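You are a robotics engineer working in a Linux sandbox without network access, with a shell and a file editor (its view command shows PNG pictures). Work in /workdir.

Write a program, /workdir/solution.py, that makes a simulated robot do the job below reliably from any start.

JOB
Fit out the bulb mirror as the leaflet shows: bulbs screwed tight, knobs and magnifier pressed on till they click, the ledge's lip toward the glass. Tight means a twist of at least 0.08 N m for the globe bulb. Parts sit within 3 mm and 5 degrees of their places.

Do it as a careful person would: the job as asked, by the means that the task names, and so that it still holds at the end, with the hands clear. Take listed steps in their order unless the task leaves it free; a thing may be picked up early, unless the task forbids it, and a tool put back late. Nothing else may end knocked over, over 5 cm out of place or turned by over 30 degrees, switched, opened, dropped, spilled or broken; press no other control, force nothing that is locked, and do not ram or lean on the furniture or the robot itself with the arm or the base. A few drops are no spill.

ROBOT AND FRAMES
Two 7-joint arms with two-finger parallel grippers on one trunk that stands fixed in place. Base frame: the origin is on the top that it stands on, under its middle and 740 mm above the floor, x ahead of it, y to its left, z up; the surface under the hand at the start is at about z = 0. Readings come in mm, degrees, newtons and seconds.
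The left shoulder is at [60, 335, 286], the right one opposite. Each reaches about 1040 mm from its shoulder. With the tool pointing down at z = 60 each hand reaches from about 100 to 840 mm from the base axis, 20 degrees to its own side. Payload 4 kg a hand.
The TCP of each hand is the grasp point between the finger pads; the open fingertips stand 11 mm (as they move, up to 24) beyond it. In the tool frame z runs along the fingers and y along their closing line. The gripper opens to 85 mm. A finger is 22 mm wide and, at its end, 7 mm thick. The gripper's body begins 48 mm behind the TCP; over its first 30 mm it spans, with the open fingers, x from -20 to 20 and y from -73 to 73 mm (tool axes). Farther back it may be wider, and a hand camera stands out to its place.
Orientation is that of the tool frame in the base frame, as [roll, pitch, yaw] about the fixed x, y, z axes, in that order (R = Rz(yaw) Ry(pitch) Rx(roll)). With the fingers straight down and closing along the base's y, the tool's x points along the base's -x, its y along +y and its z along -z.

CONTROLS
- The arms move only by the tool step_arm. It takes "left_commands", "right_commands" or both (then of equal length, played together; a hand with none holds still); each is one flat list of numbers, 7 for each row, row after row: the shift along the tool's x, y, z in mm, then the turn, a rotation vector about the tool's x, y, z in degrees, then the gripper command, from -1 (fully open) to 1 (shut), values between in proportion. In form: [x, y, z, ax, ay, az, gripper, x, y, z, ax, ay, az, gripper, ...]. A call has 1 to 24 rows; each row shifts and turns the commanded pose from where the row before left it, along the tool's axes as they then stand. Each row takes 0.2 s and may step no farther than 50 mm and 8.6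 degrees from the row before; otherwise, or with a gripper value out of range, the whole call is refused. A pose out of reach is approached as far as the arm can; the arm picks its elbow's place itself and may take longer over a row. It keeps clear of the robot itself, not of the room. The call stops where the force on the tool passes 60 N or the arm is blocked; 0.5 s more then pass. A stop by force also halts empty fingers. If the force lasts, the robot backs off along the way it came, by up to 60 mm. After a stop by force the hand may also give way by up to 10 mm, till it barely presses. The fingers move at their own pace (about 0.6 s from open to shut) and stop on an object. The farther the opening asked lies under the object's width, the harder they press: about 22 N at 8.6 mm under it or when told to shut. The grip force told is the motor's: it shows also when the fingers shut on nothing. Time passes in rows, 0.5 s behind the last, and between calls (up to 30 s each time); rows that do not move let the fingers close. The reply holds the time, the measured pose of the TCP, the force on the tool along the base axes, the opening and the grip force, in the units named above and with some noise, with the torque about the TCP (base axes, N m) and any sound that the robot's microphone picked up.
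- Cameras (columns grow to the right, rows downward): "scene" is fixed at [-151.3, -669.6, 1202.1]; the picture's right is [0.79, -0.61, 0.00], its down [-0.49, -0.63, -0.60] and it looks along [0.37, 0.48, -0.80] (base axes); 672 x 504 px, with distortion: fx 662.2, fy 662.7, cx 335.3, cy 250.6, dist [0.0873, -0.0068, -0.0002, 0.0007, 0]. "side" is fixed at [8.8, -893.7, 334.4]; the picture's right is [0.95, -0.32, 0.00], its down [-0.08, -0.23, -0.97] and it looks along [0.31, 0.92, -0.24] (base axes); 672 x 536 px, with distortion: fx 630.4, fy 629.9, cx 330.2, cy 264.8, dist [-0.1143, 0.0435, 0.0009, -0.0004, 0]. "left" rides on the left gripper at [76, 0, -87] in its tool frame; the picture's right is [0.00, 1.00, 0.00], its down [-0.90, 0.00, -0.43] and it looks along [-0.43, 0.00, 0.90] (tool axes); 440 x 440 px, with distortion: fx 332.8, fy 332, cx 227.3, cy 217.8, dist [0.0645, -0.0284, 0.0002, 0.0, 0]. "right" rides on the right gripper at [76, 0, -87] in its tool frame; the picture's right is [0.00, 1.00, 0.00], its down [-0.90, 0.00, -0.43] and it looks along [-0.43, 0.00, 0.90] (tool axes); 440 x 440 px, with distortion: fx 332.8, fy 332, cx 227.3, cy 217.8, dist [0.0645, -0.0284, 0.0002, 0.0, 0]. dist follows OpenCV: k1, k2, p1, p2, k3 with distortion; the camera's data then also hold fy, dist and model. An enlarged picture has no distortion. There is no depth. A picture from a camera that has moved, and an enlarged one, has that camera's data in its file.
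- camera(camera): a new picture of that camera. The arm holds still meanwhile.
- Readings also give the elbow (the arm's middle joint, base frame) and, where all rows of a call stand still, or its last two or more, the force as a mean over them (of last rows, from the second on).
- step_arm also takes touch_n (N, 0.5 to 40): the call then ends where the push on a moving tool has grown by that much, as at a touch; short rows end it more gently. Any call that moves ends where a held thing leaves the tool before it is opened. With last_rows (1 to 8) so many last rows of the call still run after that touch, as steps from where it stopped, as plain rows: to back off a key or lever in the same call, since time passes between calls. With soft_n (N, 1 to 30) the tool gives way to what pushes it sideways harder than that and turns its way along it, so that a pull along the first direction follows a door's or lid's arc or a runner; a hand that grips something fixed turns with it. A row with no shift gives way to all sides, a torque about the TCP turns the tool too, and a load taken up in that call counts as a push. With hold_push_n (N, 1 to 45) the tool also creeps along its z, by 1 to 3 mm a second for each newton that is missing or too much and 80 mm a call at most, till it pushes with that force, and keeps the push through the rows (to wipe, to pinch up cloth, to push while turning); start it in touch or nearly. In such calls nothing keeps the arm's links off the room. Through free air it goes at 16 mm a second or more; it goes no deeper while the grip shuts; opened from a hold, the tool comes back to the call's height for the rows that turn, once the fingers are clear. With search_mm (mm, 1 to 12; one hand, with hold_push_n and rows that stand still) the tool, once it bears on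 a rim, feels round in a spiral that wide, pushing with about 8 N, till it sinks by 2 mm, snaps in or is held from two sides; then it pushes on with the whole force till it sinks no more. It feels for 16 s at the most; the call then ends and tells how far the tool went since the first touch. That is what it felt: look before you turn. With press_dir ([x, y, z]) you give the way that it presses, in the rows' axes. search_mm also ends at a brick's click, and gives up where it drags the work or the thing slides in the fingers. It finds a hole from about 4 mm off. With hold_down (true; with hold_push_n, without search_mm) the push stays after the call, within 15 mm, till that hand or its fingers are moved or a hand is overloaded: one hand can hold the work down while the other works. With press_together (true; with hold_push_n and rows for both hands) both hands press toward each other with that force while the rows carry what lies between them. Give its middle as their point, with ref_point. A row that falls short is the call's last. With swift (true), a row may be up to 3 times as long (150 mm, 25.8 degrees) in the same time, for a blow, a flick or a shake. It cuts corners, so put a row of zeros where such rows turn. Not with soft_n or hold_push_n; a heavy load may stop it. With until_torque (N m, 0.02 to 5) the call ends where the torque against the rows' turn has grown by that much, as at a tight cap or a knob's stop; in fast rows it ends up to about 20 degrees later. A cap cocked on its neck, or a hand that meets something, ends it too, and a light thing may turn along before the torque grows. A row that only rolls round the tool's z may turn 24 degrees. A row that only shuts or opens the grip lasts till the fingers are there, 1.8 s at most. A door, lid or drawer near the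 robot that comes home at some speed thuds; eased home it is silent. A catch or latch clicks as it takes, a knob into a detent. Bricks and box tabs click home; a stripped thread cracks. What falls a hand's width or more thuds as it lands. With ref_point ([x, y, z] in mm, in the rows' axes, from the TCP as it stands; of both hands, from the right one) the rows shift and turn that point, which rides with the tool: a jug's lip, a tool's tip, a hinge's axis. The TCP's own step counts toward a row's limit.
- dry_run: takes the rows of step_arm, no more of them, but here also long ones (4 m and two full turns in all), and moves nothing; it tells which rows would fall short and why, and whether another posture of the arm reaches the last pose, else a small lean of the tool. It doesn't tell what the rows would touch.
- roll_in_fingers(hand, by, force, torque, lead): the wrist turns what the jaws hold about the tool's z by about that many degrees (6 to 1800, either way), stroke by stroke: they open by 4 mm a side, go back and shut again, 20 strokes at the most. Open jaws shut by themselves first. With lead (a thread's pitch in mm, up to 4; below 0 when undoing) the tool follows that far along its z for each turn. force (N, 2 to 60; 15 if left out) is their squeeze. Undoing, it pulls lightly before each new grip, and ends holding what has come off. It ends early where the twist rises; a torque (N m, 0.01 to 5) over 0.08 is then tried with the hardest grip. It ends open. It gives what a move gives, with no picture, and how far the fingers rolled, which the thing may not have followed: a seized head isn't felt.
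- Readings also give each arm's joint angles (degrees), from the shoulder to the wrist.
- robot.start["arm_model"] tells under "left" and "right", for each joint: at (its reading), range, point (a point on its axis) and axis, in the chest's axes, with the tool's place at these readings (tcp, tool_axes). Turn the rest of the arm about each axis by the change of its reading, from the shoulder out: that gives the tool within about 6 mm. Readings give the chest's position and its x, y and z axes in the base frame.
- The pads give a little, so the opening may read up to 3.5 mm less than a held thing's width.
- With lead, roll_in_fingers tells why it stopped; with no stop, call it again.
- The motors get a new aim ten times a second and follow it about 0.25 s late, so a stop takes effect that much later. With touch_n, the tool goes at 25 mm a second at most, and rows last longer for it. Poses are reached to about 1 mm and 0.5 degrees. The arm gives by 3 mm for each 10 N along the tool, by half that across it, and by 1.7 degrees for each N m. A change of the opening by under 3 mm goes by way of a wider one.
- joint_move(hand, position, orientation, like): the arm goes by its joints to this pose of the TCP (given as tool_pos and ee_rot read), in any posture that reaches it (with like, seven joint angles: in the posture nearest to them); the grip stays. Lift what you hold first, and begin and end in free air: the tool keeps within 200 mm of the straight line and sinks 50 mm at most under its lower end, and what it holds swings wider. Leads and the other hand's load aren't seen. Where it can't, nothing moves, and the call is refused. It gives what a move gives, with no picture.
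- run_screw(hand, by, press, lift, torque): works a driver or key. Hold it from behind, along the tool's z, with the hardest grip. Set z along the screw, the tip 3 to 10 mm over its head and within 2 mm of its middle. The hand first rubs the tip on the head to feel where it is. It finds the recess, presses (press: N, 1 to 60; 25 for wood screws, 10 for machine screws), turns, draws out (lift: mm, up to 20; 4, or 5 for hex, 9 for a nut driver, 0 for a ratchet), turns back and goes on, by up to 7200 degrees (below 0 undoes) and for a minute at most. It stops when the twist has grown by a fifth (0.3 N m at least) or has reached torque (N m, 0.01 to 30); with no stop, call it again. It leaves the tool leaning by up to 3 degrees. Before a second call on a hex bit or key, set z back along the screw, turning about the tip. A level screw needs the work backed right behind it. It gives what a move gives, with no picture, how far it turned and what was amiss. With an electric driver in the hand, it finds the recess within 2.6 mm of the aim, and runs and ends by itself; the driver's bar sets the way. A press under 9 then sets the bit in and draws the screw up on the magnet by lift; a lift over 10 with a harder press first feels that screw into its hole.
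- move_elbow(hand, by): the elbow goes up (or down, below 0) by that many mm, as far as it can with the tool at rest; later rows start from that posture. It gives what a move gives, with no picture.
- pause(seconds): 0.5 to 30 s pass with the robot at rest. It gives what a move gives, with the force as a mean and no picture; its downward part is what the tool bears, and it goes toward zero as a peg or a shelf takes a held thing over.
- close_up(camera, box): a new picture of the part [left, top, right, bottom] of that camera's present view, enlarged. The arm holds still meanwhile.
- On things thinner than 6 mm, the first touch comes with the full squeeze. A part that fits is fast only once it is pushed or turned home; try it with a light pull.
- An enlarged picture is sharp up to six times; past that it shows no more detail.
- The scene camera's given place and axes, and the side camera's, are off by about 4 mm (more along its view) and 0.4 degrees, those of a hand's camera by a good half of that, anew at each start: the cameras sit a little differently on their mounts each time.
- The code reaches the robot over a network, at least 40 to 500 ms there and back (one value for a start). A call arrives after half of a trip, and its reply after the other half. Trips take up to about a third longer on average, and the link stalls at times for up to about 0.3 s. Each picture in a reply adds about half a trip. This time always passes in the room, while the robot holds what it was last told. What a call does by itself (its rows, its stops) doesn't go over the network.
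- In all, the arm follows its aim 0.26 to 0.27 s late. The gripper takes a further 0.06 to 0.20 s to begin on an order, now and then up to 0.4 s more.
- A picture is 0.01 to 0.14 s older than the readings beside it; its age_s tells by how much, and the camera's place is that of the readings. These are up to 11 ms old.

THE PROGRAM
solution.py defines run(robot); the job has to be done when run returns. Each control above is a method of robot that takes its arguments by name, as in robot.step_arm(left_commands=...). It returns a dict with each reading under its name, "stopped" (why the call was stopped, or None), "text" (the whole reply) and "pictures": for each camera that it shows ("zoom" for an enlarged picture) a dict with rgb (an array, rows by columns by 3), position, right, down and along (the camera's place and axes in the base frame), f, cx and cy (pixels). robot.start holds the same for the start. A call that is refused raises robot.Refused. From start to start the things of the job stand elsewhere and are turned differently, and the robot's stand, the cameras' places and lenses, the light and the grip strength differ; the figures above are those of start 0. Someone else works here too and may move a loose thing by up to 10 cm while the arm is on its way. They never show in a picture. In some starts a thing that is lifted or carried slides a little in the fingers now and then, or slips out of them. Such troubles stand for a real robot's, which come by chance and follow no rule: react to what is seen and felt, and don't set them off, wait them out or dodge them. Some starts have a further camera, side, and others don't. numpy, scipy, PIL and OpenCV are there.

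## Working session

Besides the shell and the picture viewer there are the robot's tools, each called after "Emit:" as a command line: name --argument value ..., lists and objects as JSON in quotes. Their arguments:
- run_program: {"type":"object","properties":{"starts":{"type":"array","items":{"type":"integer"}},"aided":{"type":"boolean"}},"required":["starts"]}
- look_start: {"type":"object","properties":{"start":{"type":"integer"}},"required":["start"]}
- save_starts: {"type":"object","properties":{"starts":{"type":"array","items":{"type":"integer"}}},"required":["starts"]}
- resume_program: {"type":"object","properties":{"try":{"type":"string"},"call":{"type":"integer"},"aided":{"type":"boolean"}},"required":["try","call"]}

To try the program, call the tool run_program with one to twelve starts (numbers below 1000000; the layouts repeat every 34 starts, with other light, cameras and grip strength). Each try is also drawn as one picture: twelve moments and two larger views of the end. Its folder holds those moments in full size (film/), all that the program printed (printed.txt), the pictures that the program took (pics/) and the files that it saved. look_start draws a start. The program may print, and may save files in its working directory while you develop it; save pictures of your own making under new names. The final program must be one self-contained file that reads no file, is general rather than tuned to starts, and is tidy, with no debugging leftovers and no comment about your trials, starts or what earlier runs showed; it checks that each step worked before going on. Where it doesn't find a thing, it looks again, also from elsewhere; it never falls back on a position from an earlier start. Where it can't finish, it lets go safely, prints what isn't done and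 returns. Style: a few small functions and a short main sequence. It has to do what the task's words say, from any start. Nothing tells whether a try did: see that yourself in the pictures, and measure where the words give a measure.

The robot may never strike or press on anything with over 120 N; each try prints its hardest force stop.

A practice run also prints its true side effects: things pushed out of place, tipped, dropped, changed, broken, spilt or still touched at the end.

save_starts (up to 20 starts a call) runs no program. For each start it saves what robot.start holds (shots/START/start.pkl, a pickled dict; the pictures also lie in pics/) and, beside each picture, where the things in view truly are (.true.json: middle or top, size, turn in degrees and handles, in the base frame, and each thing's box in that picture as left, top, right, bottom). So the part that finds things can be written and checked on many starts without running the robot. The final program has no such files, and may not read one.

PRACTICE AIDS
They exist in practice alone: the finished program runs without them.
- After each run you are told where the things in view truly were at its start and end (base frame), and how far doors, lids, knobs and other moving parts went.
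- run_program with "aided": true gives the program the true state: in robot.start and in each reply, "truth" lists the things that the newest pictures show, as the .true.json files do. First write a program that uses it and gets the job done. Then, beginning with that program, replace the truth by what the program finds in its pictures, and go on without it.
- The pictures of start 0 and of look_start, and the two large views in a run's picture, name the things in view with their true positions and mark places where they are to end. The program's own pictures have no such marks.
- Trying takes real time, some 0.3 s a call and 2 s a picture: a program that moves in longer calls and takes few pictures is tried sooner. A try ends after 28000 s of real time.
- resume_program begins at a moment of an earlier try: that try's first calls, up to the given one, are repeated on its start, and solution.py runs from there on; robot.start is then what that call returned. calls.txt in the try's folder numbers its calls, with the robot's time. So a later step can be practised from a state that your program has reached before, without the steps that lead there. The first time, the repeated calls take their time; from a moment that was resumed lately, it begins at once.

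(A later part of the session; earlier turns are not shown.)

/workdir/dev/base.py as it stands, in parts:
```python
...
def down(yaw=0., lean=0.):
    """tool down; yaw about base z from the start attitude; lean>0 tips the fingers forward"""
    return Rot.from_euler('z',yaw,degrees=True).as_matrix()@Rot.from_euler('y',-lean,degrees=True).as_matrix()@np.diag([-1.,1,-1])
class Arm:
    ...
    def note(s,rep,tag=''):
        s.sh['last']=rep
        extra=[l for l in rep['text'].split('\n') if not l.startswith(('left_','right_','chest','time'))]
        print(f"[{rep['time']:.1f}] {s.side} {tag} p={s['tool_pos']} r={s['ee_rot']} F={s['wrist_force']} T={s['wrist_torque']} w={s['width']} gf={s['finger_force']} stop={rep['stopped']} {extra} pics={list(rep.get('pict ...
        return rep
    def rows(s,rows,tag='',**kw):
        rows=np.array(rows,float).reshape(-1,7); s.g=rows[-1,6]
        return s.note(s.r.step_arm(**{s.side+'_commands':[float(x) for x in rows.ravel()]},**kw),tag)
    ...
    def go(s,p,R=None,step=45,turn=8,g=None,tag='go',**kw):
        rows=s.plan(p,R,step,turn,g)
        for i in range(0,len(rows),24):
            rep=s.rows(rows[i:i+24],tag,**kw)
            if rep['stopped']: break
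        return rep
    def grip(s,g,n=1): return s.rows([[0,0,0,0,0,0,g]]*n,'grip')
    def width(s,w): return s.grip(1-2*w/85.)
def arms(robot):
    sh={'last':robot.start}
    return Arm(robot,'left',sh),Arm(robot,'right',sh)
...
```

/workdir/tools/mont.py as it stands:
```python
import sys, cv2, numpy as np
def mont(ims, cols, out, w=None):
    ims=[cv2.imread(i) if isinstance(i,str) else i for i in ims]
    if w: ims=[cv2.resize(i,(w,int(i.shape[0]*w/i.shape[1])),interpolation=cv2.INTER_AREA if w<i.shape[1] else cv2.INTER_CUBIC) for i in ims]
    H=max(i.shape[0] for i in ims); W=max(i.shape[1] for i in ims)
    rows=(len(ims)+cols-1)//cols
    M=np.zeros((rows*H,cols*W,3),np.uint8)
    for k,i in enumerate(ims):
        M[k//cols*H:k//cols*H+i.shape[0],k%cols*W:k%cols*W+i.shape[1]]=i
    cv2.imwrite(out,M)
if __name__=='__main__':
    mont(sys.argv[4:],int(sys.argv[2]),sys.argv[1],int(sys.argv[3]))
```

Emit:
run_program --starts '[0]' --aided true

```text
start 0: the program ran to its end; ended at 10 s after 12 calls; force stops 0; side effects: none; picture: runs/003_start0/film.png
truly, at the start (base frame, mm): bulb mirror frame middle [260.0, -94.0, 28.0], turned -12.0 degrees; phone ledge middle [402.0, -296.0, 9.0], turned 71.0 degrees; globe bulb middle [349.0, 361.0, 41.0], turned -129.0 degrees; globe bulb middle [364.0, 140.0, 41.0], turned 34.0 degrees; globe bulb middle [240.0, 125.0, 41.0], turned -134.0 degrees; globe bulb middle [478.0, 379.0, 41.0], turned -36.0 degrees; globe bulb middle [280.0, 347.0, 41.0], turned -169.0 degrees; globe bulb middle [495.0, 197.0, 41.0], turned -168.0 degrees; dimmer knob middle [344.0, -294.0, 16.0], turned -110.0 degrees; dimmer knob middle [349.0, -433.0, 16.0], turned -90.0 degrees; round magnifier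 middle [263.0, -359.0, 15.0], turned -34.0 degrees; bulb mirror leaflet middle [643.0, -45.0, 133.0], turned -90.0 degrees; blue work board middle [350.0, -30.0, 8.0], turned -90.0 degrees; bulb holder middle [351.0, 260.0, 17.0], turned -90.0 degrees
truly, at the end (base frame, mm): bulb mirror frame middle [260.0, -94.0, 28.0], turned -12.0 degrees; phone ledge middle [402.0, -296.0, 9.0], turned 71.0 degrees; globe bulb middle [349.0, 361.0, 41.0], turned -129.0 degrees; globe bulb middle [364.0, 140.0, 41.0], turned 34.0 degrees; globe bulb middle [240.0, 125.0, 41.0], turned -134.0 degrees; globe bulb middle [478.0, 379.0, 41.0], turned -36.0 degrees; globe bulb middle [280.0, 347.0, 41.0], turned -169.0 degrees; globe bulb middle [495.0, 197.0, 41.0], turned -168.0 degrees; dimmer knob middle [344.0, -294.0, 16.0], turned -110.0 degrees; dimmer knob middle [349.0, -433.0, 16.0], turned -90.0 degrees; round magnifier middle [263.0, -359.0, 15.0], turned -34.0 degrees; blue work board middle [350.0, -30.0, 8.0], turned -90.0 degrees; bulb holder middle [351.0, 260.0, 17.0], turned -90.0 degrees; bulb mirror leaflet middle [643.0, -45.0, 133.0], turned -90.0 degrees
z': [6.0, 24.0]}, {'name': 'bulb mirror leaflet', 'centre': [643.0, -45.0, 133.0], 'size': [420.0, 193.0, 265.0], 'yaw': -90.0, 'tilt': 0, 'foot_top_z': [0.0, 265.0]}, {'name': 'blue work board', 'centre': [350.0, -30.0, 8.0], 'size': [900.0, 340.0, 15.0], 'yaw': -90.0, 'tilt': 0, 'foot_top_z': [0.0, 16.0]}, {'name': 'bulb holder', 'centre': [351.0, 260.0, 17.0], 'size': [136.0, 212.0, 21.0], 'yaw': -90.0, 'tilt': 0, 'foot_top_z': [6.0, 27.0]}]
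2.16 times; it has an f, cx and cy of its own {'position': array([   8.8, -893.7,  334.4]), 'right': array([ 0.95, -0.32,  0.  ]), 'down': array([-0.08, -0.23, -0.97]), 'along': array([ 0.31,  0.92, -0.24]), 'f': 1361.0, 'cx': -107.0, 'cy': 280.1, 'age_s': 0.085, 'rgb': (538, 672, 3)}
[2.6] left go p=[349.6, 300.1, 328.8] r=[180.0, 0.0, -179.9] F=[-1.0, -0.4, -1.2] T=[-0.03, -0.02, -0.01] w=85.4 gf=0.1 stop=None ["left joints allow a turn about the tool's z of: [0.0, -350.0]"] pics=[]
[5.0] right go p=[429.7, -44.3, 259.7] r=[-180.0, 45.1, 179.8] F=[-0.6, 0.3, 0.5] T=[-0.09, -0.09, -0.02] w=85.5 gf=0.2 stop=None ["right joints allow a turn about the tool's z of: [240.0, -110.0]"] pics=[]
taken
{'position': array([315.3, -44.9, 267.3]), 'right': array([ 0.,  1., -0.]), 'down': array([ 0.33, -0.  ,  0.94]), 'along': array([ 0.94, -0.  , -0.33]), 'f': 339.4, 'cx': 226.8, 'cy': 217.9, 'age_s': 0.091, 'rgb': (440, 440, 3)}
{'position': array([315.3, -44.9, 267.4]), 'right': array([ 0.,  1., -0.]), 'down': array([ 0.33, -0.  ,  0.94]), 'along': array([ 0.94, -0.  , -0.33]), 'f': 678.1, 'cx': 453.4, 'cy': 435.4, 'age_s': 0.087, 'rgb': (440, 440, 3)}
{'position': array([315.3, -44.9, 267.4]), 'right': array([ 0.,  1., -0.]), 'down': array([ 0.33, -0.  ,  0.94]), 'along': array([ 0.94, -0.  , -0.33]), 'f': 678.1, 'cx': 15.1, 'cy': 435.4, 'age_s': 0.095, 'rgb': (440, 440, 3)}
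{'position': array([315.3, -44.9, 267.5]), 'right': array([ 0.,  1., -0.]), 'down': array([ 0.33, -0.  ,  0.94]), 'along': array([ 0.94, -0.  , -0.33]), 'f': 670.1, 'cx': 234.3, 'cy': 432.9, 'age_s': 0.091, 'rgb': (440, 440, 3)}
{'position': array([315.3, -44.9, 267.5]), 'right': array([ 0.,  1., -0.]), 'down': array([ 0.33, -0.  ,  0.94]), 'along': array([ 0.94, -0.  , -0.33]), 'f': 670.1, 'cx': 234.2, 'cy': 136.4, 'age_s': 0.1, 'rgb': (440, 440, 3)}
[9.5] right go p=[260.6, -95.4, 261.3] r=[179.9, -25.0, 168.4] F=[1.1, 0.0, -0.7] T=[-0.02, 0.02, -0.02] w=85.5 gf=0.2 stop=None ["right joints allow a turn about the tool's z of: [320.0, -130.0]"] pics=[]
```

```bash
cd /workdir; ls -R runs/003_start0; cat runs/003_start0/calls.txt; head -c 600 runs/003_start0/printed.txt; python3 tools/mont.py v/a.png 3 600 runs/003_start0/pics/*.png
```

```text
runs/003_start0:
calls.txt
film
film.png
pics
printed.txt
solution.py

runs/003_start0/film:
00_0s.png
01_0s.png
02_0s.png
03_5s.png
04_5s.png
05_5s.png
06_5s.png
07_5s.png
08_5s.png
09_10s.png
10_10s.png
11_10s.png

runs/003_start0/pics:
000_left.json
000_left.png
000_right.json
000_right.png
000_scene.json
000_scene.png
000_side.json
000_side.png
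001_zoom.json
001_zoom.png
004_right.json
004_right.png
006_zoom.json
006_zoom.png
007_zoom.json
007_zoom.png
008_zoom.json
008_zoom.png
009_zoom.json
009_zoom.png
010_zoom.json
010_zoom.png
012_right.json
012_right.png
013_zoom.json
013_zoom.png
1 0.2 s close_up
2 2.6 s step_arm
3 5.0 s step_arm
4 5.2 s camera
5 5.5 s close_up
6 5.8 s close_up
7 6.2 s close_up
8 6.5 s close_up
9 6.8 s close_up
10 9.5 s step_arm
11 9.7 s camera
12 10.0 s close_up
dict_keys(['stopped', 'text', 'time', 'left_tool_pos', 'left_ee_rot', 'left_wrist_force', 'left_wrist_torque', 'left_width', 'left_finger_force', 'left_joint angles', 'left_elbow', 'right_tool_pos', 'right_ee_rot', 'right_wrist_force', 'right_wrist_torque', 'right_width', 'right_finger_force', 'right_joint angles', 'right_elbow', 'chest position', 'chest axes', 'truth', 'pictures', 'arm_model'])
[{'name': 'bulb mirror frame', 'centre': [260.0, -94.0, 28.0], 'size': [320.0, 260.0, 46.0], 'yaw': -12.0, 'tilt': 1, 'foot_top_z': [3.0, 53.0]}, {'name': 'phone ledge', 'centre': [402.0, -296.0, 9.0],
```

View /workdir/v/a.png

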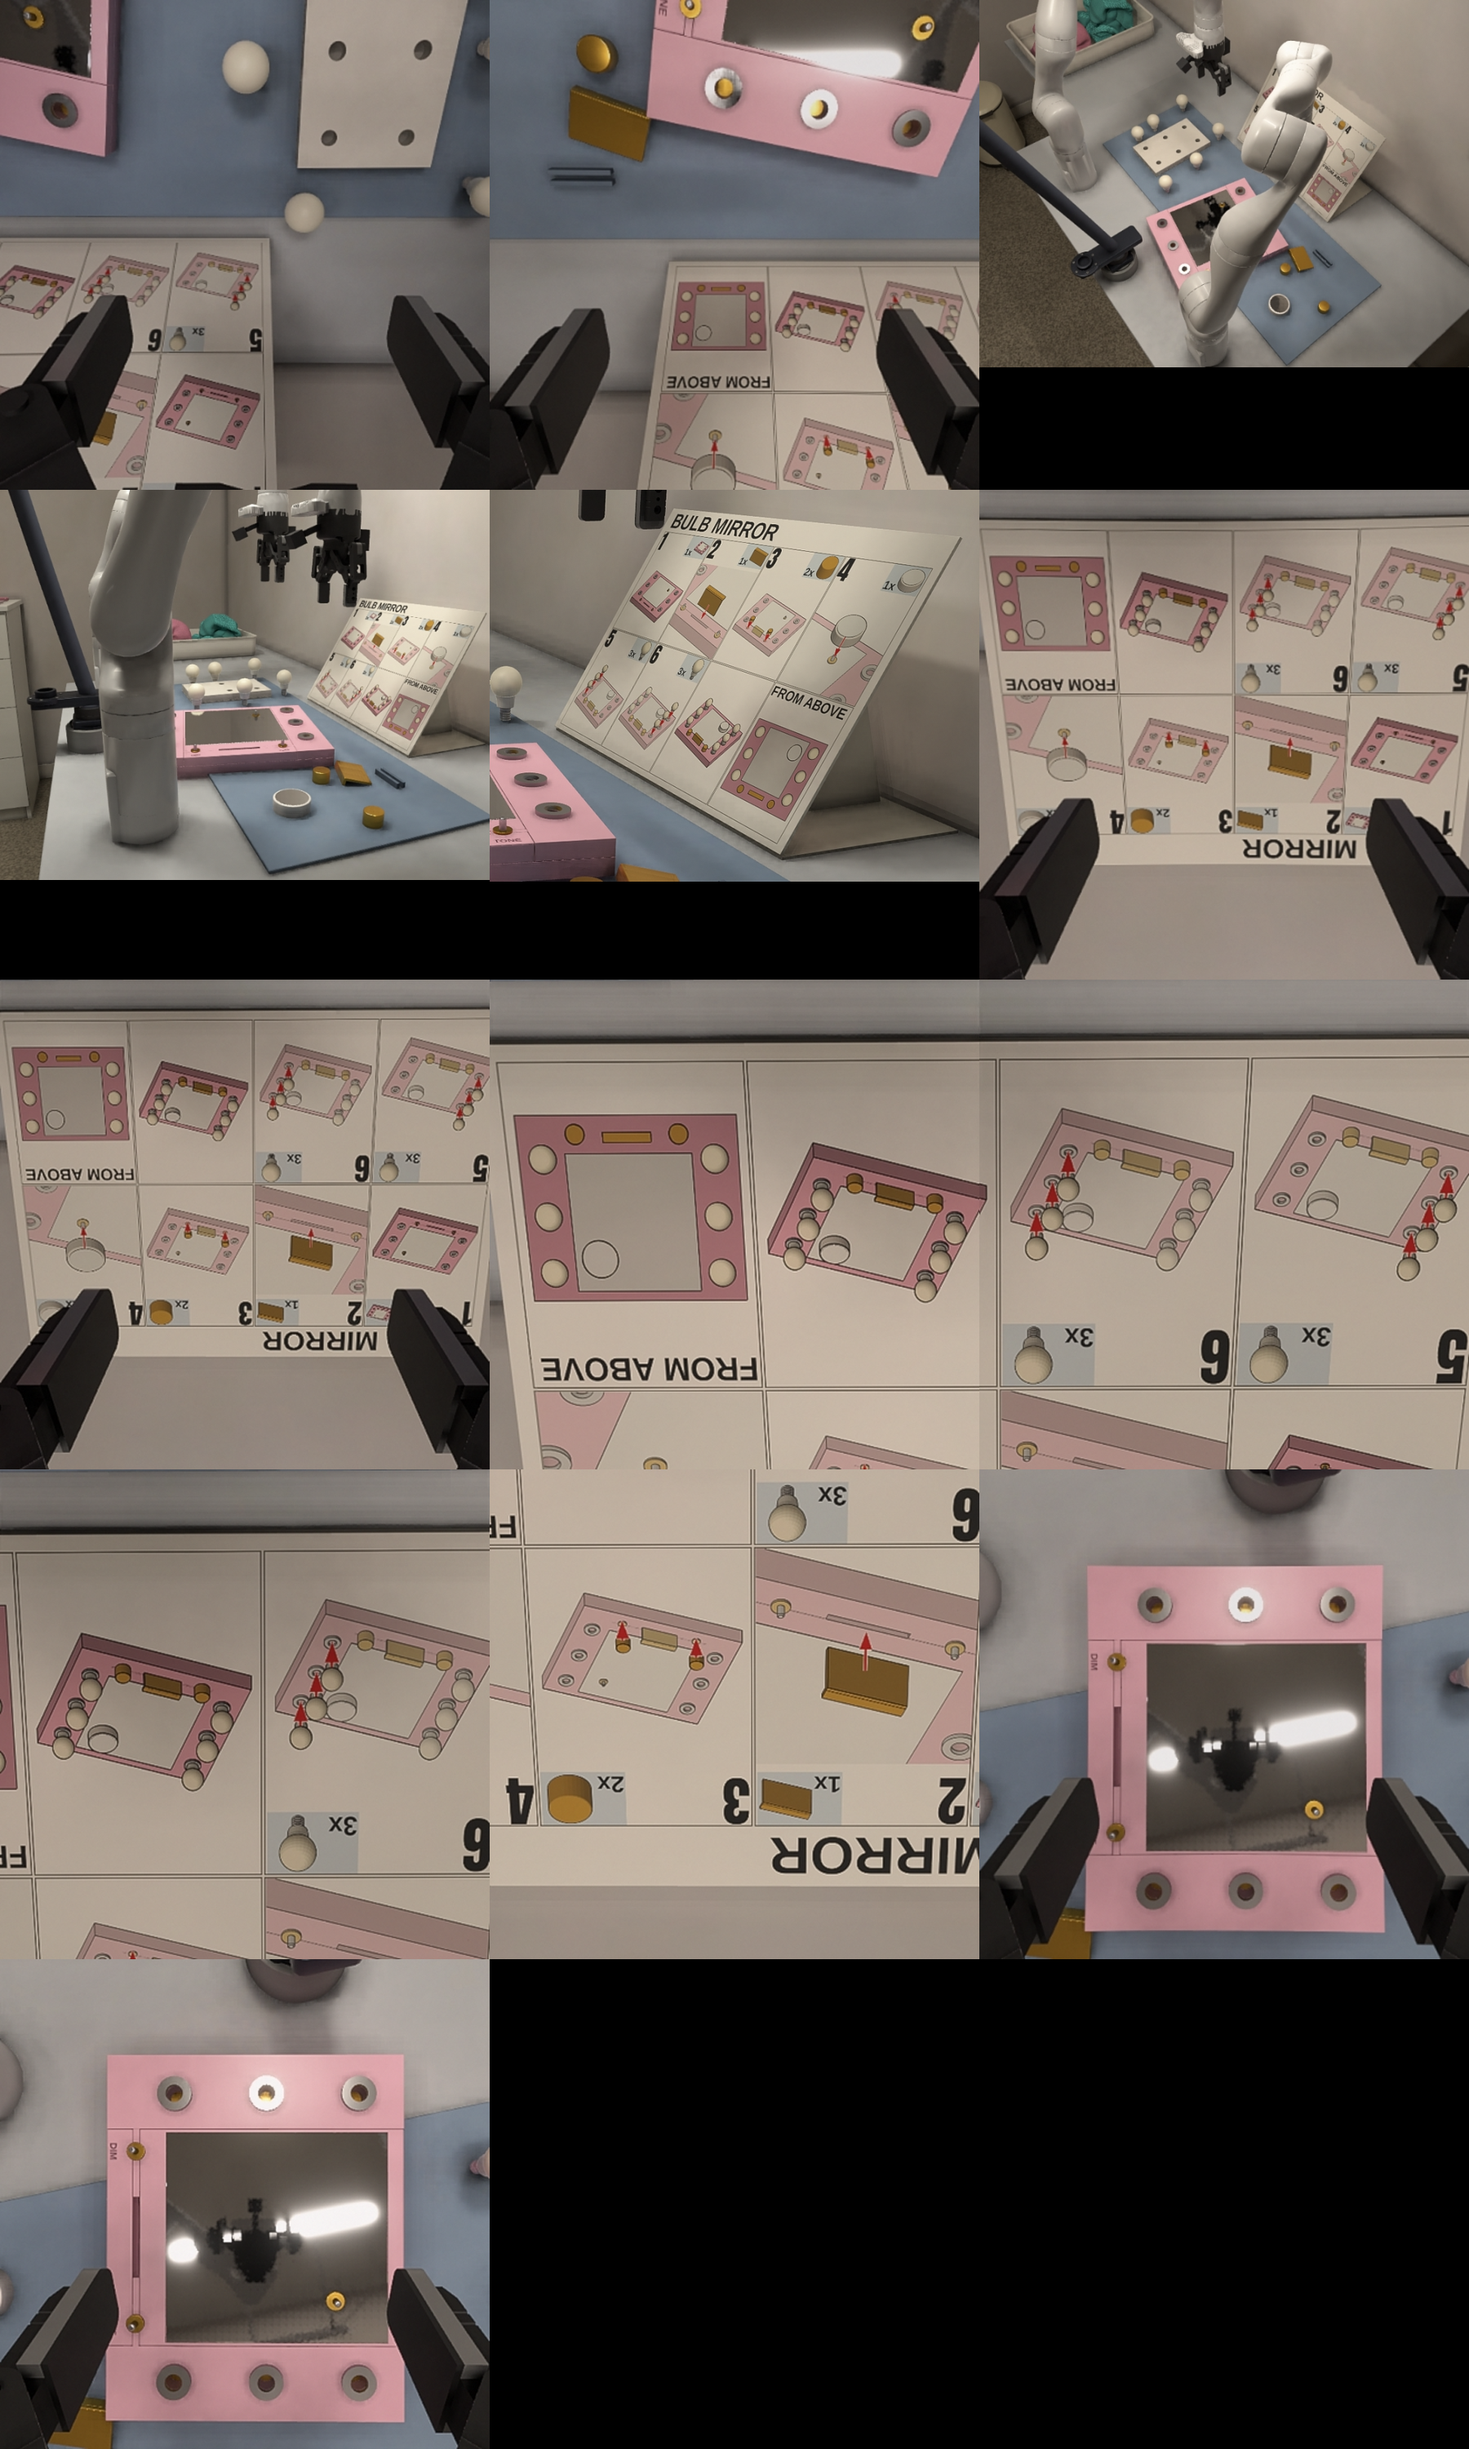

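```bash
cd /workdir; cat >> dev/base.py <<'E'
CAMP=np.array([76.,0,-87]); 
def camR():
    a=np.array([-0.4316,0,0.9021]); r=np.array([0,1.,0]); return np.array([r,np.cross(a,r),a]).T
def view_pose(target,dist,yaw,lean,off=0.):
    """tool pose so that target is at dist on the ray that is off degrees above the optical axis"""
    R=down(yaw,lean); C=R@camR()
    d=C@np.array([0,-np.sin(np.radians(off)),np.cos(np.radians(off))])
    return np.array(target)-d*dist-R@CAMP,R
def proj(pic,P):
    d=np.atleast_2d(P)-pic['position']; z=d@pic['along']
    return np.c_[pic['cx']+pic['f']*(d@pic['right'])/z,pic['cy']+pic['f']*(d@pic['down'])/z]
def zoom(robot,arm,P,half):
    C=arm.R@camR(); pos=arm.p+arm.R@CAMP; d=C.T@(np.array(P)-pos)
    u=227+333*d[0]/d[2]; v=218+333*d[1]/d[2]; h=333*half/d[2]
    return robot.close_up(camera=arm.side,box=[max(0,int(u-h)),max(0,int(v-h)),min(440,int(u+h)),min(440,int(v+h))])['pictures']['zoom']
def zoomfix(robot,cam,P,half):
    pic=robot.start['pictures'][cam]; u,v=proj(pic,P)[0]; h=pic['f']*half/((np.array(P)-pic['position'])@pic['along'])
    H,W=pic['rgb'].shape[:2]
    return robot.close_up(camera=cam,box=[max(0,int(u-h)),max(0,int(v-h)),min(W,int(u+h)),min(H,int(v+h))])['pictures']['zoom']
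E
cat > dev/e2.py <<'E'
def run(robot):
    L,R=arms(robot)
    L.go([350,350,330])
    F=np.array([358,-95,36.])
    R.go(*view_pose(F,380,0,-25.5,0)); robot.close_up(camera='right',box=[0,0,440,440])
    for P,h in (([253,-95,36],50),([253,-170,42],25),([420,-150,42],25),([363,-220,36],30),([224,-388,13],50),([322,-311,15],40),([333,-454,16],25),([463,-390,10],50),([323,100,41],45)):
        for yaw,lean in ((0,-25.5),(40,15)):
            if P[0]<300 and lean>0: yaw=-100 if P[1]<-300 else 100
            if P[0]<300 and lean<0: yaw,lean=0,-35
            R.go(*view_pose(P,230,yaw,lean,5)); zoom(robot,R,P,h)
    R.go([350,-300,150],down(0))
    zoomfix(robot,'side',[350,-300,250],130)
    R.go([350,-300,150],down(70)); zoomfix(robot,'side',[350,-300,250],130)
    R.width(45); zoomfix(robot,'side',[350,-300,250],130)
    R.grip(1); zoomfix(robot,'side',[350,-300,250],130)
E
cat dev/base.py dev/e2.py > solution.py
```

```text
(no output)
```

Emit:
run_program --starts '[4]' --aided true

```text
start 4: the program ran to its end; ended at 63 s after 47 calls; force stops 0; side effects: none; picture: runs/004_start4/film.png
truly, at the start (base frame, mm): bulb mirror frame middle [358.0, -95.0, 29.0], turned -90.0 degrees; phone ledge middle [224.0, -388.0, 13.0], turned 73.0 degrees; globe bulb middle [333.0, 322.0, 41.0], turned -93.0 degrees; globe bulb middle [400.0, 314.0, 41.0], turned 17.0 degrees; globe bulb middle [323.0, 100.0, 41.0], turned 5.0 degrees; globe bulb middle [470.0, 299.0, 41.0], turned 78.0 degrees; globe bulb middle [228.0, 300.0, 41.0], turned -91.0 degrees; globe bulb middle [212.0, 169.0, 41.0], turned -25.0 degrees; dimmer knob middle [333.0, -454.0, 16.0], turned -122.0 degrees; dimmer knob middle [196.0, -189.0, 16.0], turned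 133.0 degrees; round magnifier middle [322.0, -311.0, 15.0], turned 12.0 degrees; bulb mirror leaflet middle [643.0, -95.0, 133.0], turned -90.0 degrees; bulb holder middle [363.0, 195.0, 17.0], turned -90.0 degrees; blue work board middle [363.0, -95.0, 8.0], turned -90.0 degrees; dressing table light button middle [738.0, -530.0, 363.0], slid to -0.0 (shut 0.0, open 3.0)
truly, at the end (base frame, mm): bulb mirror frame middle [358.0, -95.0, 29.0], turned -90.0 degrees; phone ledge middle [224.0, -388.0, 13.0], turned 73.0 degrees; globe bulb middle [333.0, 322.0, 41.0], turned -93.0 degrees; globe bulb middle [400.0, 314.0, 41.0], turned 17.0 degrees; globe bulb middle [323.0, 100.0, 41.0], turned 5.0 degrees; globe bulb middle [470.0, 299.0, 41.0], turned 78.0 degrees; globe bulb middle [228.0, 300.0, 41.0], turned -91.0 degrees; globe bulb middle [212.0, 169.0, 41.0], turned -25.0 degrees; dimmer knob middle [333.0, -454.0, 16.0], turned -122.0 degrees; dimmer knob middle [196.0, -189.0, 16.0], turned 133.0 degrees; round magnifier middle [322.0, -311.0, 15.0], turned 12.0 degrees; blue work board middle [363.0, -95.0, 8.0], turned -90.0 degrees; bulb holder middle [363.0, 195.0, 17.0], turned -90.0 degrees; bulb mirror leaflet middle [643.0, -95.0, 133.0], turned -90.0 degrees
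truly, parts that move: dressing table light button slides from 0 (shut) to 3 (open) mm: -0 at the start, -0 to -0 on the way, -0 at the end
0]"] pics=[]
[37.5] right go p=[375.3, -309.7, 132.4] r=[179.4, -25.5, -179.8] F=[-0.9, 0.0, -0.6] T=[0.02, 0.01, 0.02] w=85.0 gf=0.0 stop=None ["right joints allow a turn about the tool's z of: [360.0, -70.0]"] pics=[]
[39.8] right go p=[291.2, -336.9, 138.1] r=[-179.9, 14.8, -139.8] F=[0.0, -0.6, 0.0] T=[0.0, -0.03, -0.01] w=85.0 gf=0.0 stop=None ["right joints allow a turn about the tool's z of: [360.0, -40.0]"] pics=[]
[42.1] right go p=[382.7, -453.8, 133.7] r=[179.8, -25.7, 180.0] F=[0.0, 0.1, -0.3] T=[0.04, -0.02, 0.01] w=85.0 gf=0.2 stop=None ["right joints allow a turn about the tool's z of: [360.0, -40.0]"] pics=[]
[44.5] right go p=[305.6, -478.0, 138.4] r=[-179.6, 15.3, -139.7] F=[0.0, 1.0, -0.9] T=[-0.04, -0.01, 0.01] w=85.0 gf=0.1 stop=None ["right joints allow a turn about the tool's z of: [360.0, -10.0]"] pics=[]
[46.9] right go p=[513.7, -390.5, 128.4] r=[-180.0, -25.7, 179.8] F=[-0.3, -0.7, 0.7] T=[0.01, -0.06, 0.0] w=85.0 gf=0.0 stop=None ["right joints allow a turn about the tool's z of: [360.0, -30.0]"] pics=[]
[49.4] right go p=[434.7, -415.8, 131.5] r=[180.0, 15.0, -140.0] F=[-0.1, -0.6, 0.4] T=[0.01, -0.02, 0.01] w=85.0 gf=0.1 stop=None ["right joints allow a turn about the tool's z of: [360.0, -10.0]"] pics=[]
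[52.5] right go p=[371.1, 101.7, 160.0] r=[-179.8, -25.7, 180.0] F=[0.0, -0.1, 0.2] T=[-0.03, 0.01, 0.02] w=85.0 gf=0.2 stop=None ["right joints allow a turn about the tool's z of: [320.0, -80.0]"] pics=[]
[54.8] right go p=[294.3, 74.0, 162.7] r=[-180.0, 15.3, -139.8] F=[0.0, 0.2, 0.2] T=[0.01, -0.02, 0.02] w=85.0 gf=0.1 stop=None ["right joints allow a turn about the tool's z of: [360.0, -80.0]"] pics=[]
[57.3] right go p=[349.6, -298.8, 148.0] r=[179.6, -0.3, 179.8] F=[0.5, 0.7, 0.2] T=[-0.05, 0.01, -0.05] w=85.0 gf=0.0 stop=None ["right joints allow a turn about the tool's z of: [350.0, -90.0]"] pics=[]
[59.8] right go p=[349.6, -299.2, 151.6] r=[-179.5, -0.1, -109.8] F=[-0.5, -0.1, 0.5] T=[0.01, -0.01, -0.01] w=85.0 gf=0.1 stop=None ["right joints allow a turn about the tool's z of: [360.0, -20.0]"] pics=[]
[61.3] right grip p=[349.5, -299.2, 151.4] r=[-179.5, -0.2, -109.9] F=[-0.2, 0.5, 0.2] T=[0.0, -0.01, -0.01] w=45.2 gf=0.0 stop=None ["right joints allow a turn about the tool's z of: [360.0, -20.0]"] pics=[]
[62.7] right grip p=[349.5, -299.2, 151.4] r=[-179.5, -0.2, -109.9] F=[-0.8, -0.2, 0.5] T=[-0.01, -0.01, -0.04] w=0.0 gf=25.9 stop=None ["right joints allow a turn about the tool's z of: [360.0, -20.0]"] pics=[]
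```

```bash
cd /workdir; f=($(ls runs/004_start4/pics/*zoom.png)); echo ${#f[@]}; python3 tools/mont.py v/a.png 5 380 ${f[@]:0:19};  python3 tools/mont.py v/b.png 2 600 ${f[@]:19:4}; head -12 runs/004_start4/printed.txt | cut -c1-220
```

```text
23
[3.7] left go p=[349.0, 348.4, 330.0] r=[-179.9, 0.1, -180.0] F=[-0.7, 0.5, 0.5] T=[0.03, 0.03, 0.01] w=85.5 gf=0.1 stop=None ["left joints allow a turn about the tool's z of: [70.0, -360.0]"] pics=[]
[5.1] right go p=[388.4, -93.1, 303.9] r=[-179.8, -25.5, 179.9] F=[0.1, -0.4, 0.0] T=[-0.01, 0.0, 0.01] w=85.0 gf=0.0 stop=None ["right joints allow a turn about the tool's z of: [340.0, -80.0]"] pics=[]
[6.6] right go p=[322.0, -96.9, 144.1] r=[180.0, -35.2, -179.9] F=[0.7, 0.4, 0.1] T=[-0.07, 0.0, 0.03] w=85.0 gf=0.1 stop=None ["right joints allow a turn about the tool's z of: [360.0, -100.0]"] pics=[]
[10.1] right go p=[260.7, -130.8, 159.8] r=[-179.7, 15.3, -80.2] F=[0.2, -0.3, 0.1] T=[0.0, 0.01, 0.04] w=85.0 gf=0.0 stop=None ["right joints allow a turn about the tool's z of: [360.0, -30.0]"] pics=[]
[13.6] right go p=[323.6, -170.8, 149.3] r=[-179.8, -35.0, 180.0] F=[0.2, -1.3, 0.2] T=[0.04, 0.01, -0.03] w=85.0 gf=0.0 stop=None ["right joints allow a turn about the tool's z of: [360.0, -90.0]"] pics=[]
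[17.3] right go p=[259.6, -207.3, 164.1] r=[180.0, 15.2, -79.9] F=[-0.9, 0.4, 0.5] T=[0.03, 0.0, -0.03] w=85.0 gf=0.0 stop=None ["right joints allow a turn about the tool's z of: [360.0, -30.0]"] pics=[]
[20.8] right go p=[470.1, -149.6, 158.1] r=[-179.6, -25.6, 179.6] F=[0.5, -0.3, -0.2] T=[-0.02, -0.02, 0.03] w=85.0 gf=0.0 stop=None ["right joints allow a turn about the tool's z of: [360.0, -60.0]"] pics=[]
[23.1] right go p=[390.7, -173.8, 166.7] r=[-179.9, 15.3, -139.9] F=[-0.1, 0.9, 0.5] T=[0.0, 0.07, 0.01] w=85.0 gf=0.1 stop=None ["right joints allow a turn about the tool's z of: [360.0, -60.0]"] pics=[]
[25.5] right go p=[415.0, -221.0, 153.3] r=[179.8, -25.7, -180.0] F=[-0.3, 0.0, 0.1] T=[0.02, 0.05, -0.03] w=85.0 gf=0.0 stop=None ["right joints allow a turn about the tool's z of: [360.0, -70.0]"] pics=[]
[27.8] right go p=[332.7, -244.9, 159.1] r=[-179.8, 15.2, -139.9] F=[0.1, 0.0, -0.7] T=[0.02, 0.0, 0.0] w=85.0 gf=0.1 stop=None ["right joints allow a turn about the tool's z of: [360.0, -70.0]"] pics=[]
[30.4] right go p=[296.5, -387.9, 121.5] r=[179.8, -35.3, -179.7] F=[0.5, 0.6, 0.8] T=[0.05, 0.05, -0.01] w=85.0 gf=0.0 stop=None ["right joints allow a turn about the tool's z of: [360.0, -60.0]"] pics=[]
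[33.9] right go p=[227.8, -350.5, 135.1] r=[179.6, 15.5, 79.8] F=[0.5, 0.6, 0.0] T=[0.03, 0.03, 0.0] w=85.0 gf=0.0 stop=None ["right joints allow a turn about the tool's z of: [210.0, -210.0]"] pics=[]
```

View /workdir/v/a.png

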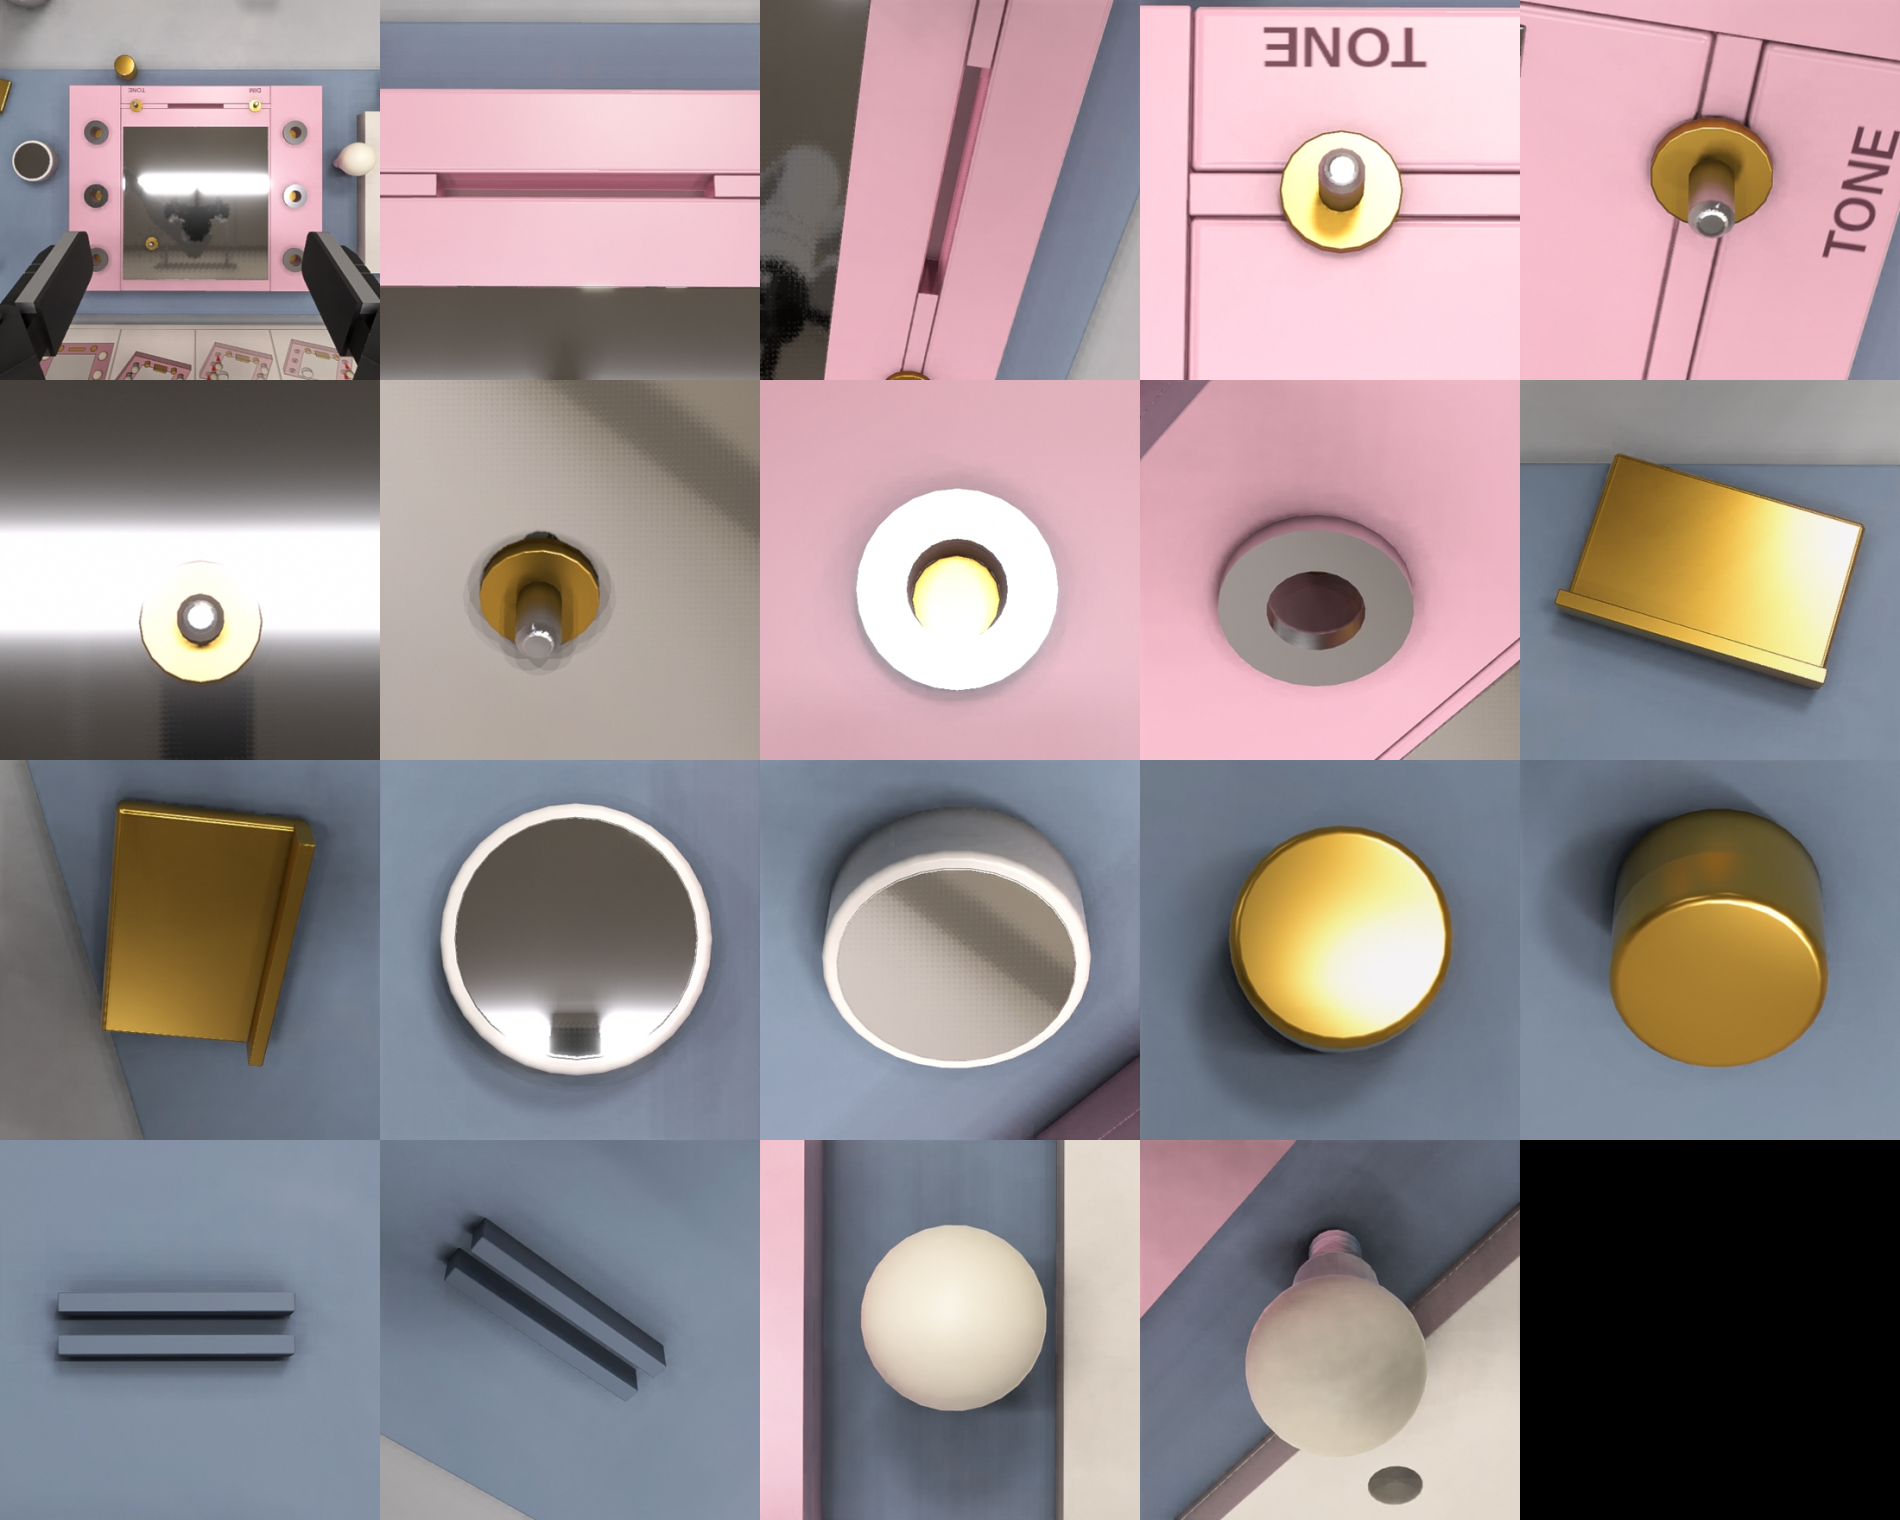

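View /workdir/v/b.png

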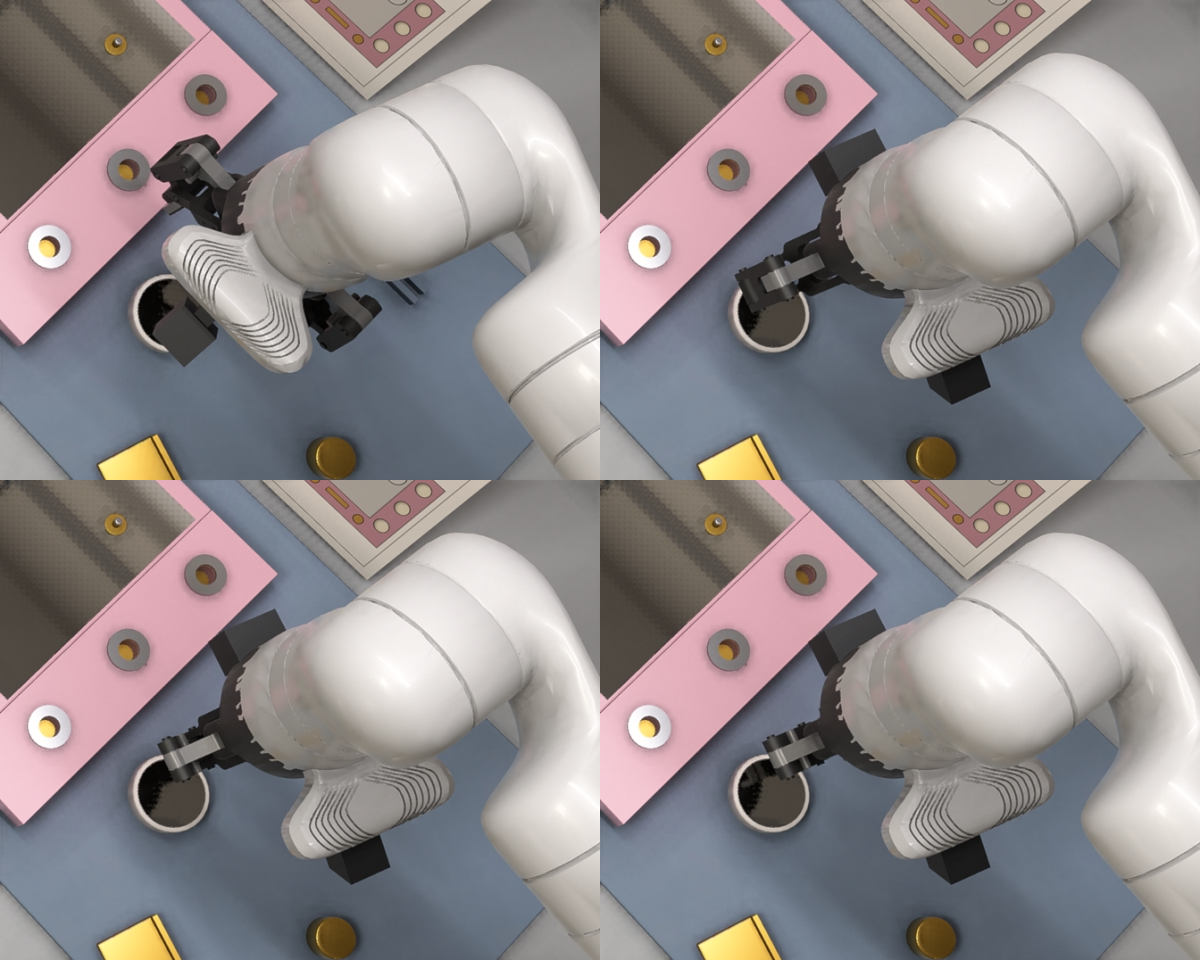

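```bash
cd /workdir; cat > dev/e3.py <<'E'
def run(robot):
    L,R=arms(robot)
    R.go([350,-200,250],down(0))
    for i in range(3): R.rows([[0,0,0,0,0,0,-1]],'zero')
    for i in range(4): R.go([350,-200,250],down(0),tag='again')
    for i in range(3): R.rows([[0.5,0,0,0,0,0,-1]],'+.5x')
    for i in range(3): R.rows([[0,0,0.5,0,0,0,-1]],'+.5z')
    R.note(robot.pause(seconds=2),'pause')
    R.go([350,-200,250],down(0))
    L.go([350,200,330],down(-90,0))
    L.go(*view_pose([350,-200,330],450,-90,64.5,0))
    zoom(robot,L,[350,-200,335],125)
    R.go([350,-200,250],down(-90)); zoom(robot,L,[350,-200,335],125)
    R.width(45); zoom(robot,L,[350,-200,335],125)
    R.grip(1); zoom(robot,L,[350,-200,335],125)
    R.go([350,-200,250],down(0)); zoom(robot,L,[350,-200,335],125)
    zoom(robot,L,[350,-200,400],220)
    print(robot.dry_run(right_commands=[0,0,200,0,0,0,1, 200,0,0,0,0,0,1, 50,0,0,0,0,0,1]))
    print(robot.dry_run(right_commands=[0,0,100,0,0,0,1]))
    print(robot.dry_run(right_commands=[0,0,0,0,0,170,1,0,0,0,0,0,170,1]))
    print(robot.dry_run(right_commands=[0,0,0,0,0,-170,1,0,0,0,0,0,-170,1]))
E
cat dev/base.py dev/e3.py > solution.py
```

```text
(no output)
```

Emit:
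run_program --starts '[4]'

```text
start 4: the program ran to its end; ended at 31 s after 32 calls; force stops 0; side effects: none; picture: runs/005_start4/film.png
truly, at the start (base frame, mm): bulb mirror frame middle [358.0, -95.0, 29.0], turned -90.0 degrees; phone ledge middle [224.0, -388.0, 13.0], turned 73.0 degrees; globe bulb middle [333.0, 322.0, 41.0], turned -93.0 degrees; globe bulb middle [400.0, 314.0, 41.0], turned 17.0 degrees; globe bulb middle [323.0, 100.0, 41.0], turned 5.0 degrees; globe bulb middle [470.0, 299.0, 41.0], turned 78.0 degrees; globe bulb middle [228.0, 300.0, 41.0], turned -91.0 degrees; globe bulb middle [212.0, 169.0, 41.0], turned -25.0 degrees; dimmer knob middle [333.0, -454.0, 16.0], turned -122.0 degrees; dimmer knob middle [196.0, -189.0, 16.0], turned 133.0 degrees; round magnifier middle [322.0, -311.0, 15.0], turned 12.0 degrees; bulb mirror leaflet middle [643.0, -95.0, 133.0], turned -90.0 degrees; bulb holder middle [363.0, 195.0, 17.0], turned -90.0 degrees; blue work board middle [363.0, -95.0, 8.0], turned -90.0 degrees; dressing table light button middle [738.0, -530.0, 363.0], slid to -0.0 (shut 0.0, open 3.0)
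truly, at the end (base frame, mm): bulb mirror frame middle [358.0, -95.0, 29.0], turned -90.0 degrees; phone ledge middle [224.0, -388.0, 13.0], turned 73.0 degrees; globe bulb middle [333.0, 322.0, 41.0], turned -93.0 degrees; globe bulb middle [400.0, 314.0, 41.0], turned 17.0 degrees; globe bulb middle [323.0, 100.0, 41.0], turned 5.0 degrees; globe bulb middle [470.0, 299.0, 41.0], turned 78.0 degrees; globe bulb middle [228.0, 300.0, 41.0], turned -91.0 degrees; globe bulb middle [212.0, 169.0, 41.0], turned -25.0 degrees; dimmer knob middle [333.0, -454.0, 16.0], turned -122.0 degrees; dimmer knob middle [196.0, -189.0, 16.0], turned 133.0 degrees; round magnifier middle [322.0, -311.0, 15.0], turned 12.0 degrees; blue work board middle [363.0, -95.0, 8.0], turned -90.0 degrees; bulb mirror leaflet middle [643.0, -95.0, 133.0], turned -90.0 degrees; bulb holder middle [363.0, 195.0, 17.0], turned -90.0 degrees
truly, parts that move: dressing table light button slides from 0 (shut) to 3 (open) mm: -0 at the start, -0 to -0 on the way, -0 at the end
.0, 0.8] T=[0.02, 0.0, -0.01] w=85.0 gf=0.1 stop=None ["right joints allow a turn about the tool's z of: [330.0, -100.0]"] pics=[]
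[18.8] left go p=[350.9, 200.1, 329.2] r=[-180.0, 0.4, 89.9] F=[-0.9, 0.2, 0.8] T=[0.0, 0.0, 0.0] w=85.5 gf=0.0 stop=None ["left joints allow a turn about the tool's z of: [0.0, -360.0]"] pics=[]
[21.2] left go p=[349.2, 138.6, 362.4] r=[-179.9, 64.1, 90.3] F=[-0.1, 0.2, -0.5] T=[0.0, 0.0, 0.02] w=85.5 gf=0.1 stop=None ["left joints allow a turn about the tool's z of: [10.0, -360.0]"] pics=[]
[24.4] right go p=[350.3, -198.7, 249.9] r=[179.9, -0.2, 89.7] F=[0.5, 0.1, 1.0] T=[0.01, -0.02, 0.04] w=85.0 gf=0.1 stop=None ["right joints allow a turn about the tool's z of: [240.0, -190.0]"] pics=[]
[25.7] right grip p=[350.3, -198.6, 249.7] r=[179.9, -0.1, 89.8] F=[-0.2, -0.7, 0.7] T=[-0.02, -0.02, 0.03] w=45.2 gf=0.0 stop=None ["right joints allow a turn about the tool's z of: [240.0, -190.0]"] pics=[]
[27.0] right grip p=[350.3, -198.6, 249.7] r=[179.9, -0.1, 89.8] F=[-0.7, 0.4, 1.0] T=[0.0, -0.01, 0.0] w=0.0 gf=25.4 stop=None ["right joints allow a turn about the tool's z of: [240.0, -190.0]"] pics=[]
[30.1] right go p=[349.6, -200.1, 250.4] r=[180.0, -0.1, -179.8] F=[-0.3, 0.2, 1.0] T=[-0.06, 0.0, -0.01] w=0.0 gf=26.2 stop=None ["right joints allow a turn about the tool's z of: [330.0, -100.0]"] pics=[]
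{'stopped': None, 'text': 'right hand would fall short: row 2, 3 (row 2: joint 4 at its end (1 is at the shoulder); short by 98.0 mm and 0.0 degrees; no clear posture reaches the last pose from here; it does with the tool turned by [-30.0, 0.0, 0.0] degrees about the base axes)', 'right hand would fall short': 'row 2, 3 (row 2: joint 4 at its end (1 is at the shoulder); short by 98.0 mm and 0.0 degrees; no clear posture reaches the last pose from here; it does with the tool turned by [-30.0, 0.0, 0.0] degrees about the base axes)', 'pictures': {}}
{'stopped': None, 'text': 'every row is in reach', 'every row is in reach': '', 'pictures': {}}
{'stopped': None, 'text': 'every row is in reach', 'every row is in reach': '', 'pictures': {}}
{'stopped': None, 'text': 'right hand would fall short: row 1, 2 (row 1: joint 6, 7 at its end (1 is at the shoulder); short by 2.0 mm and 67.0 degrees; another posture of the arm reaches the last pose)', 'right hand would fall short': 'row 1, 2 (row 1: joint 6, 7 at its end (1 is at the shoulder); short by 2.0 mm and 67.0 degrees; another posture of the arm reaches the last pose)', 'pictures': {}}
```

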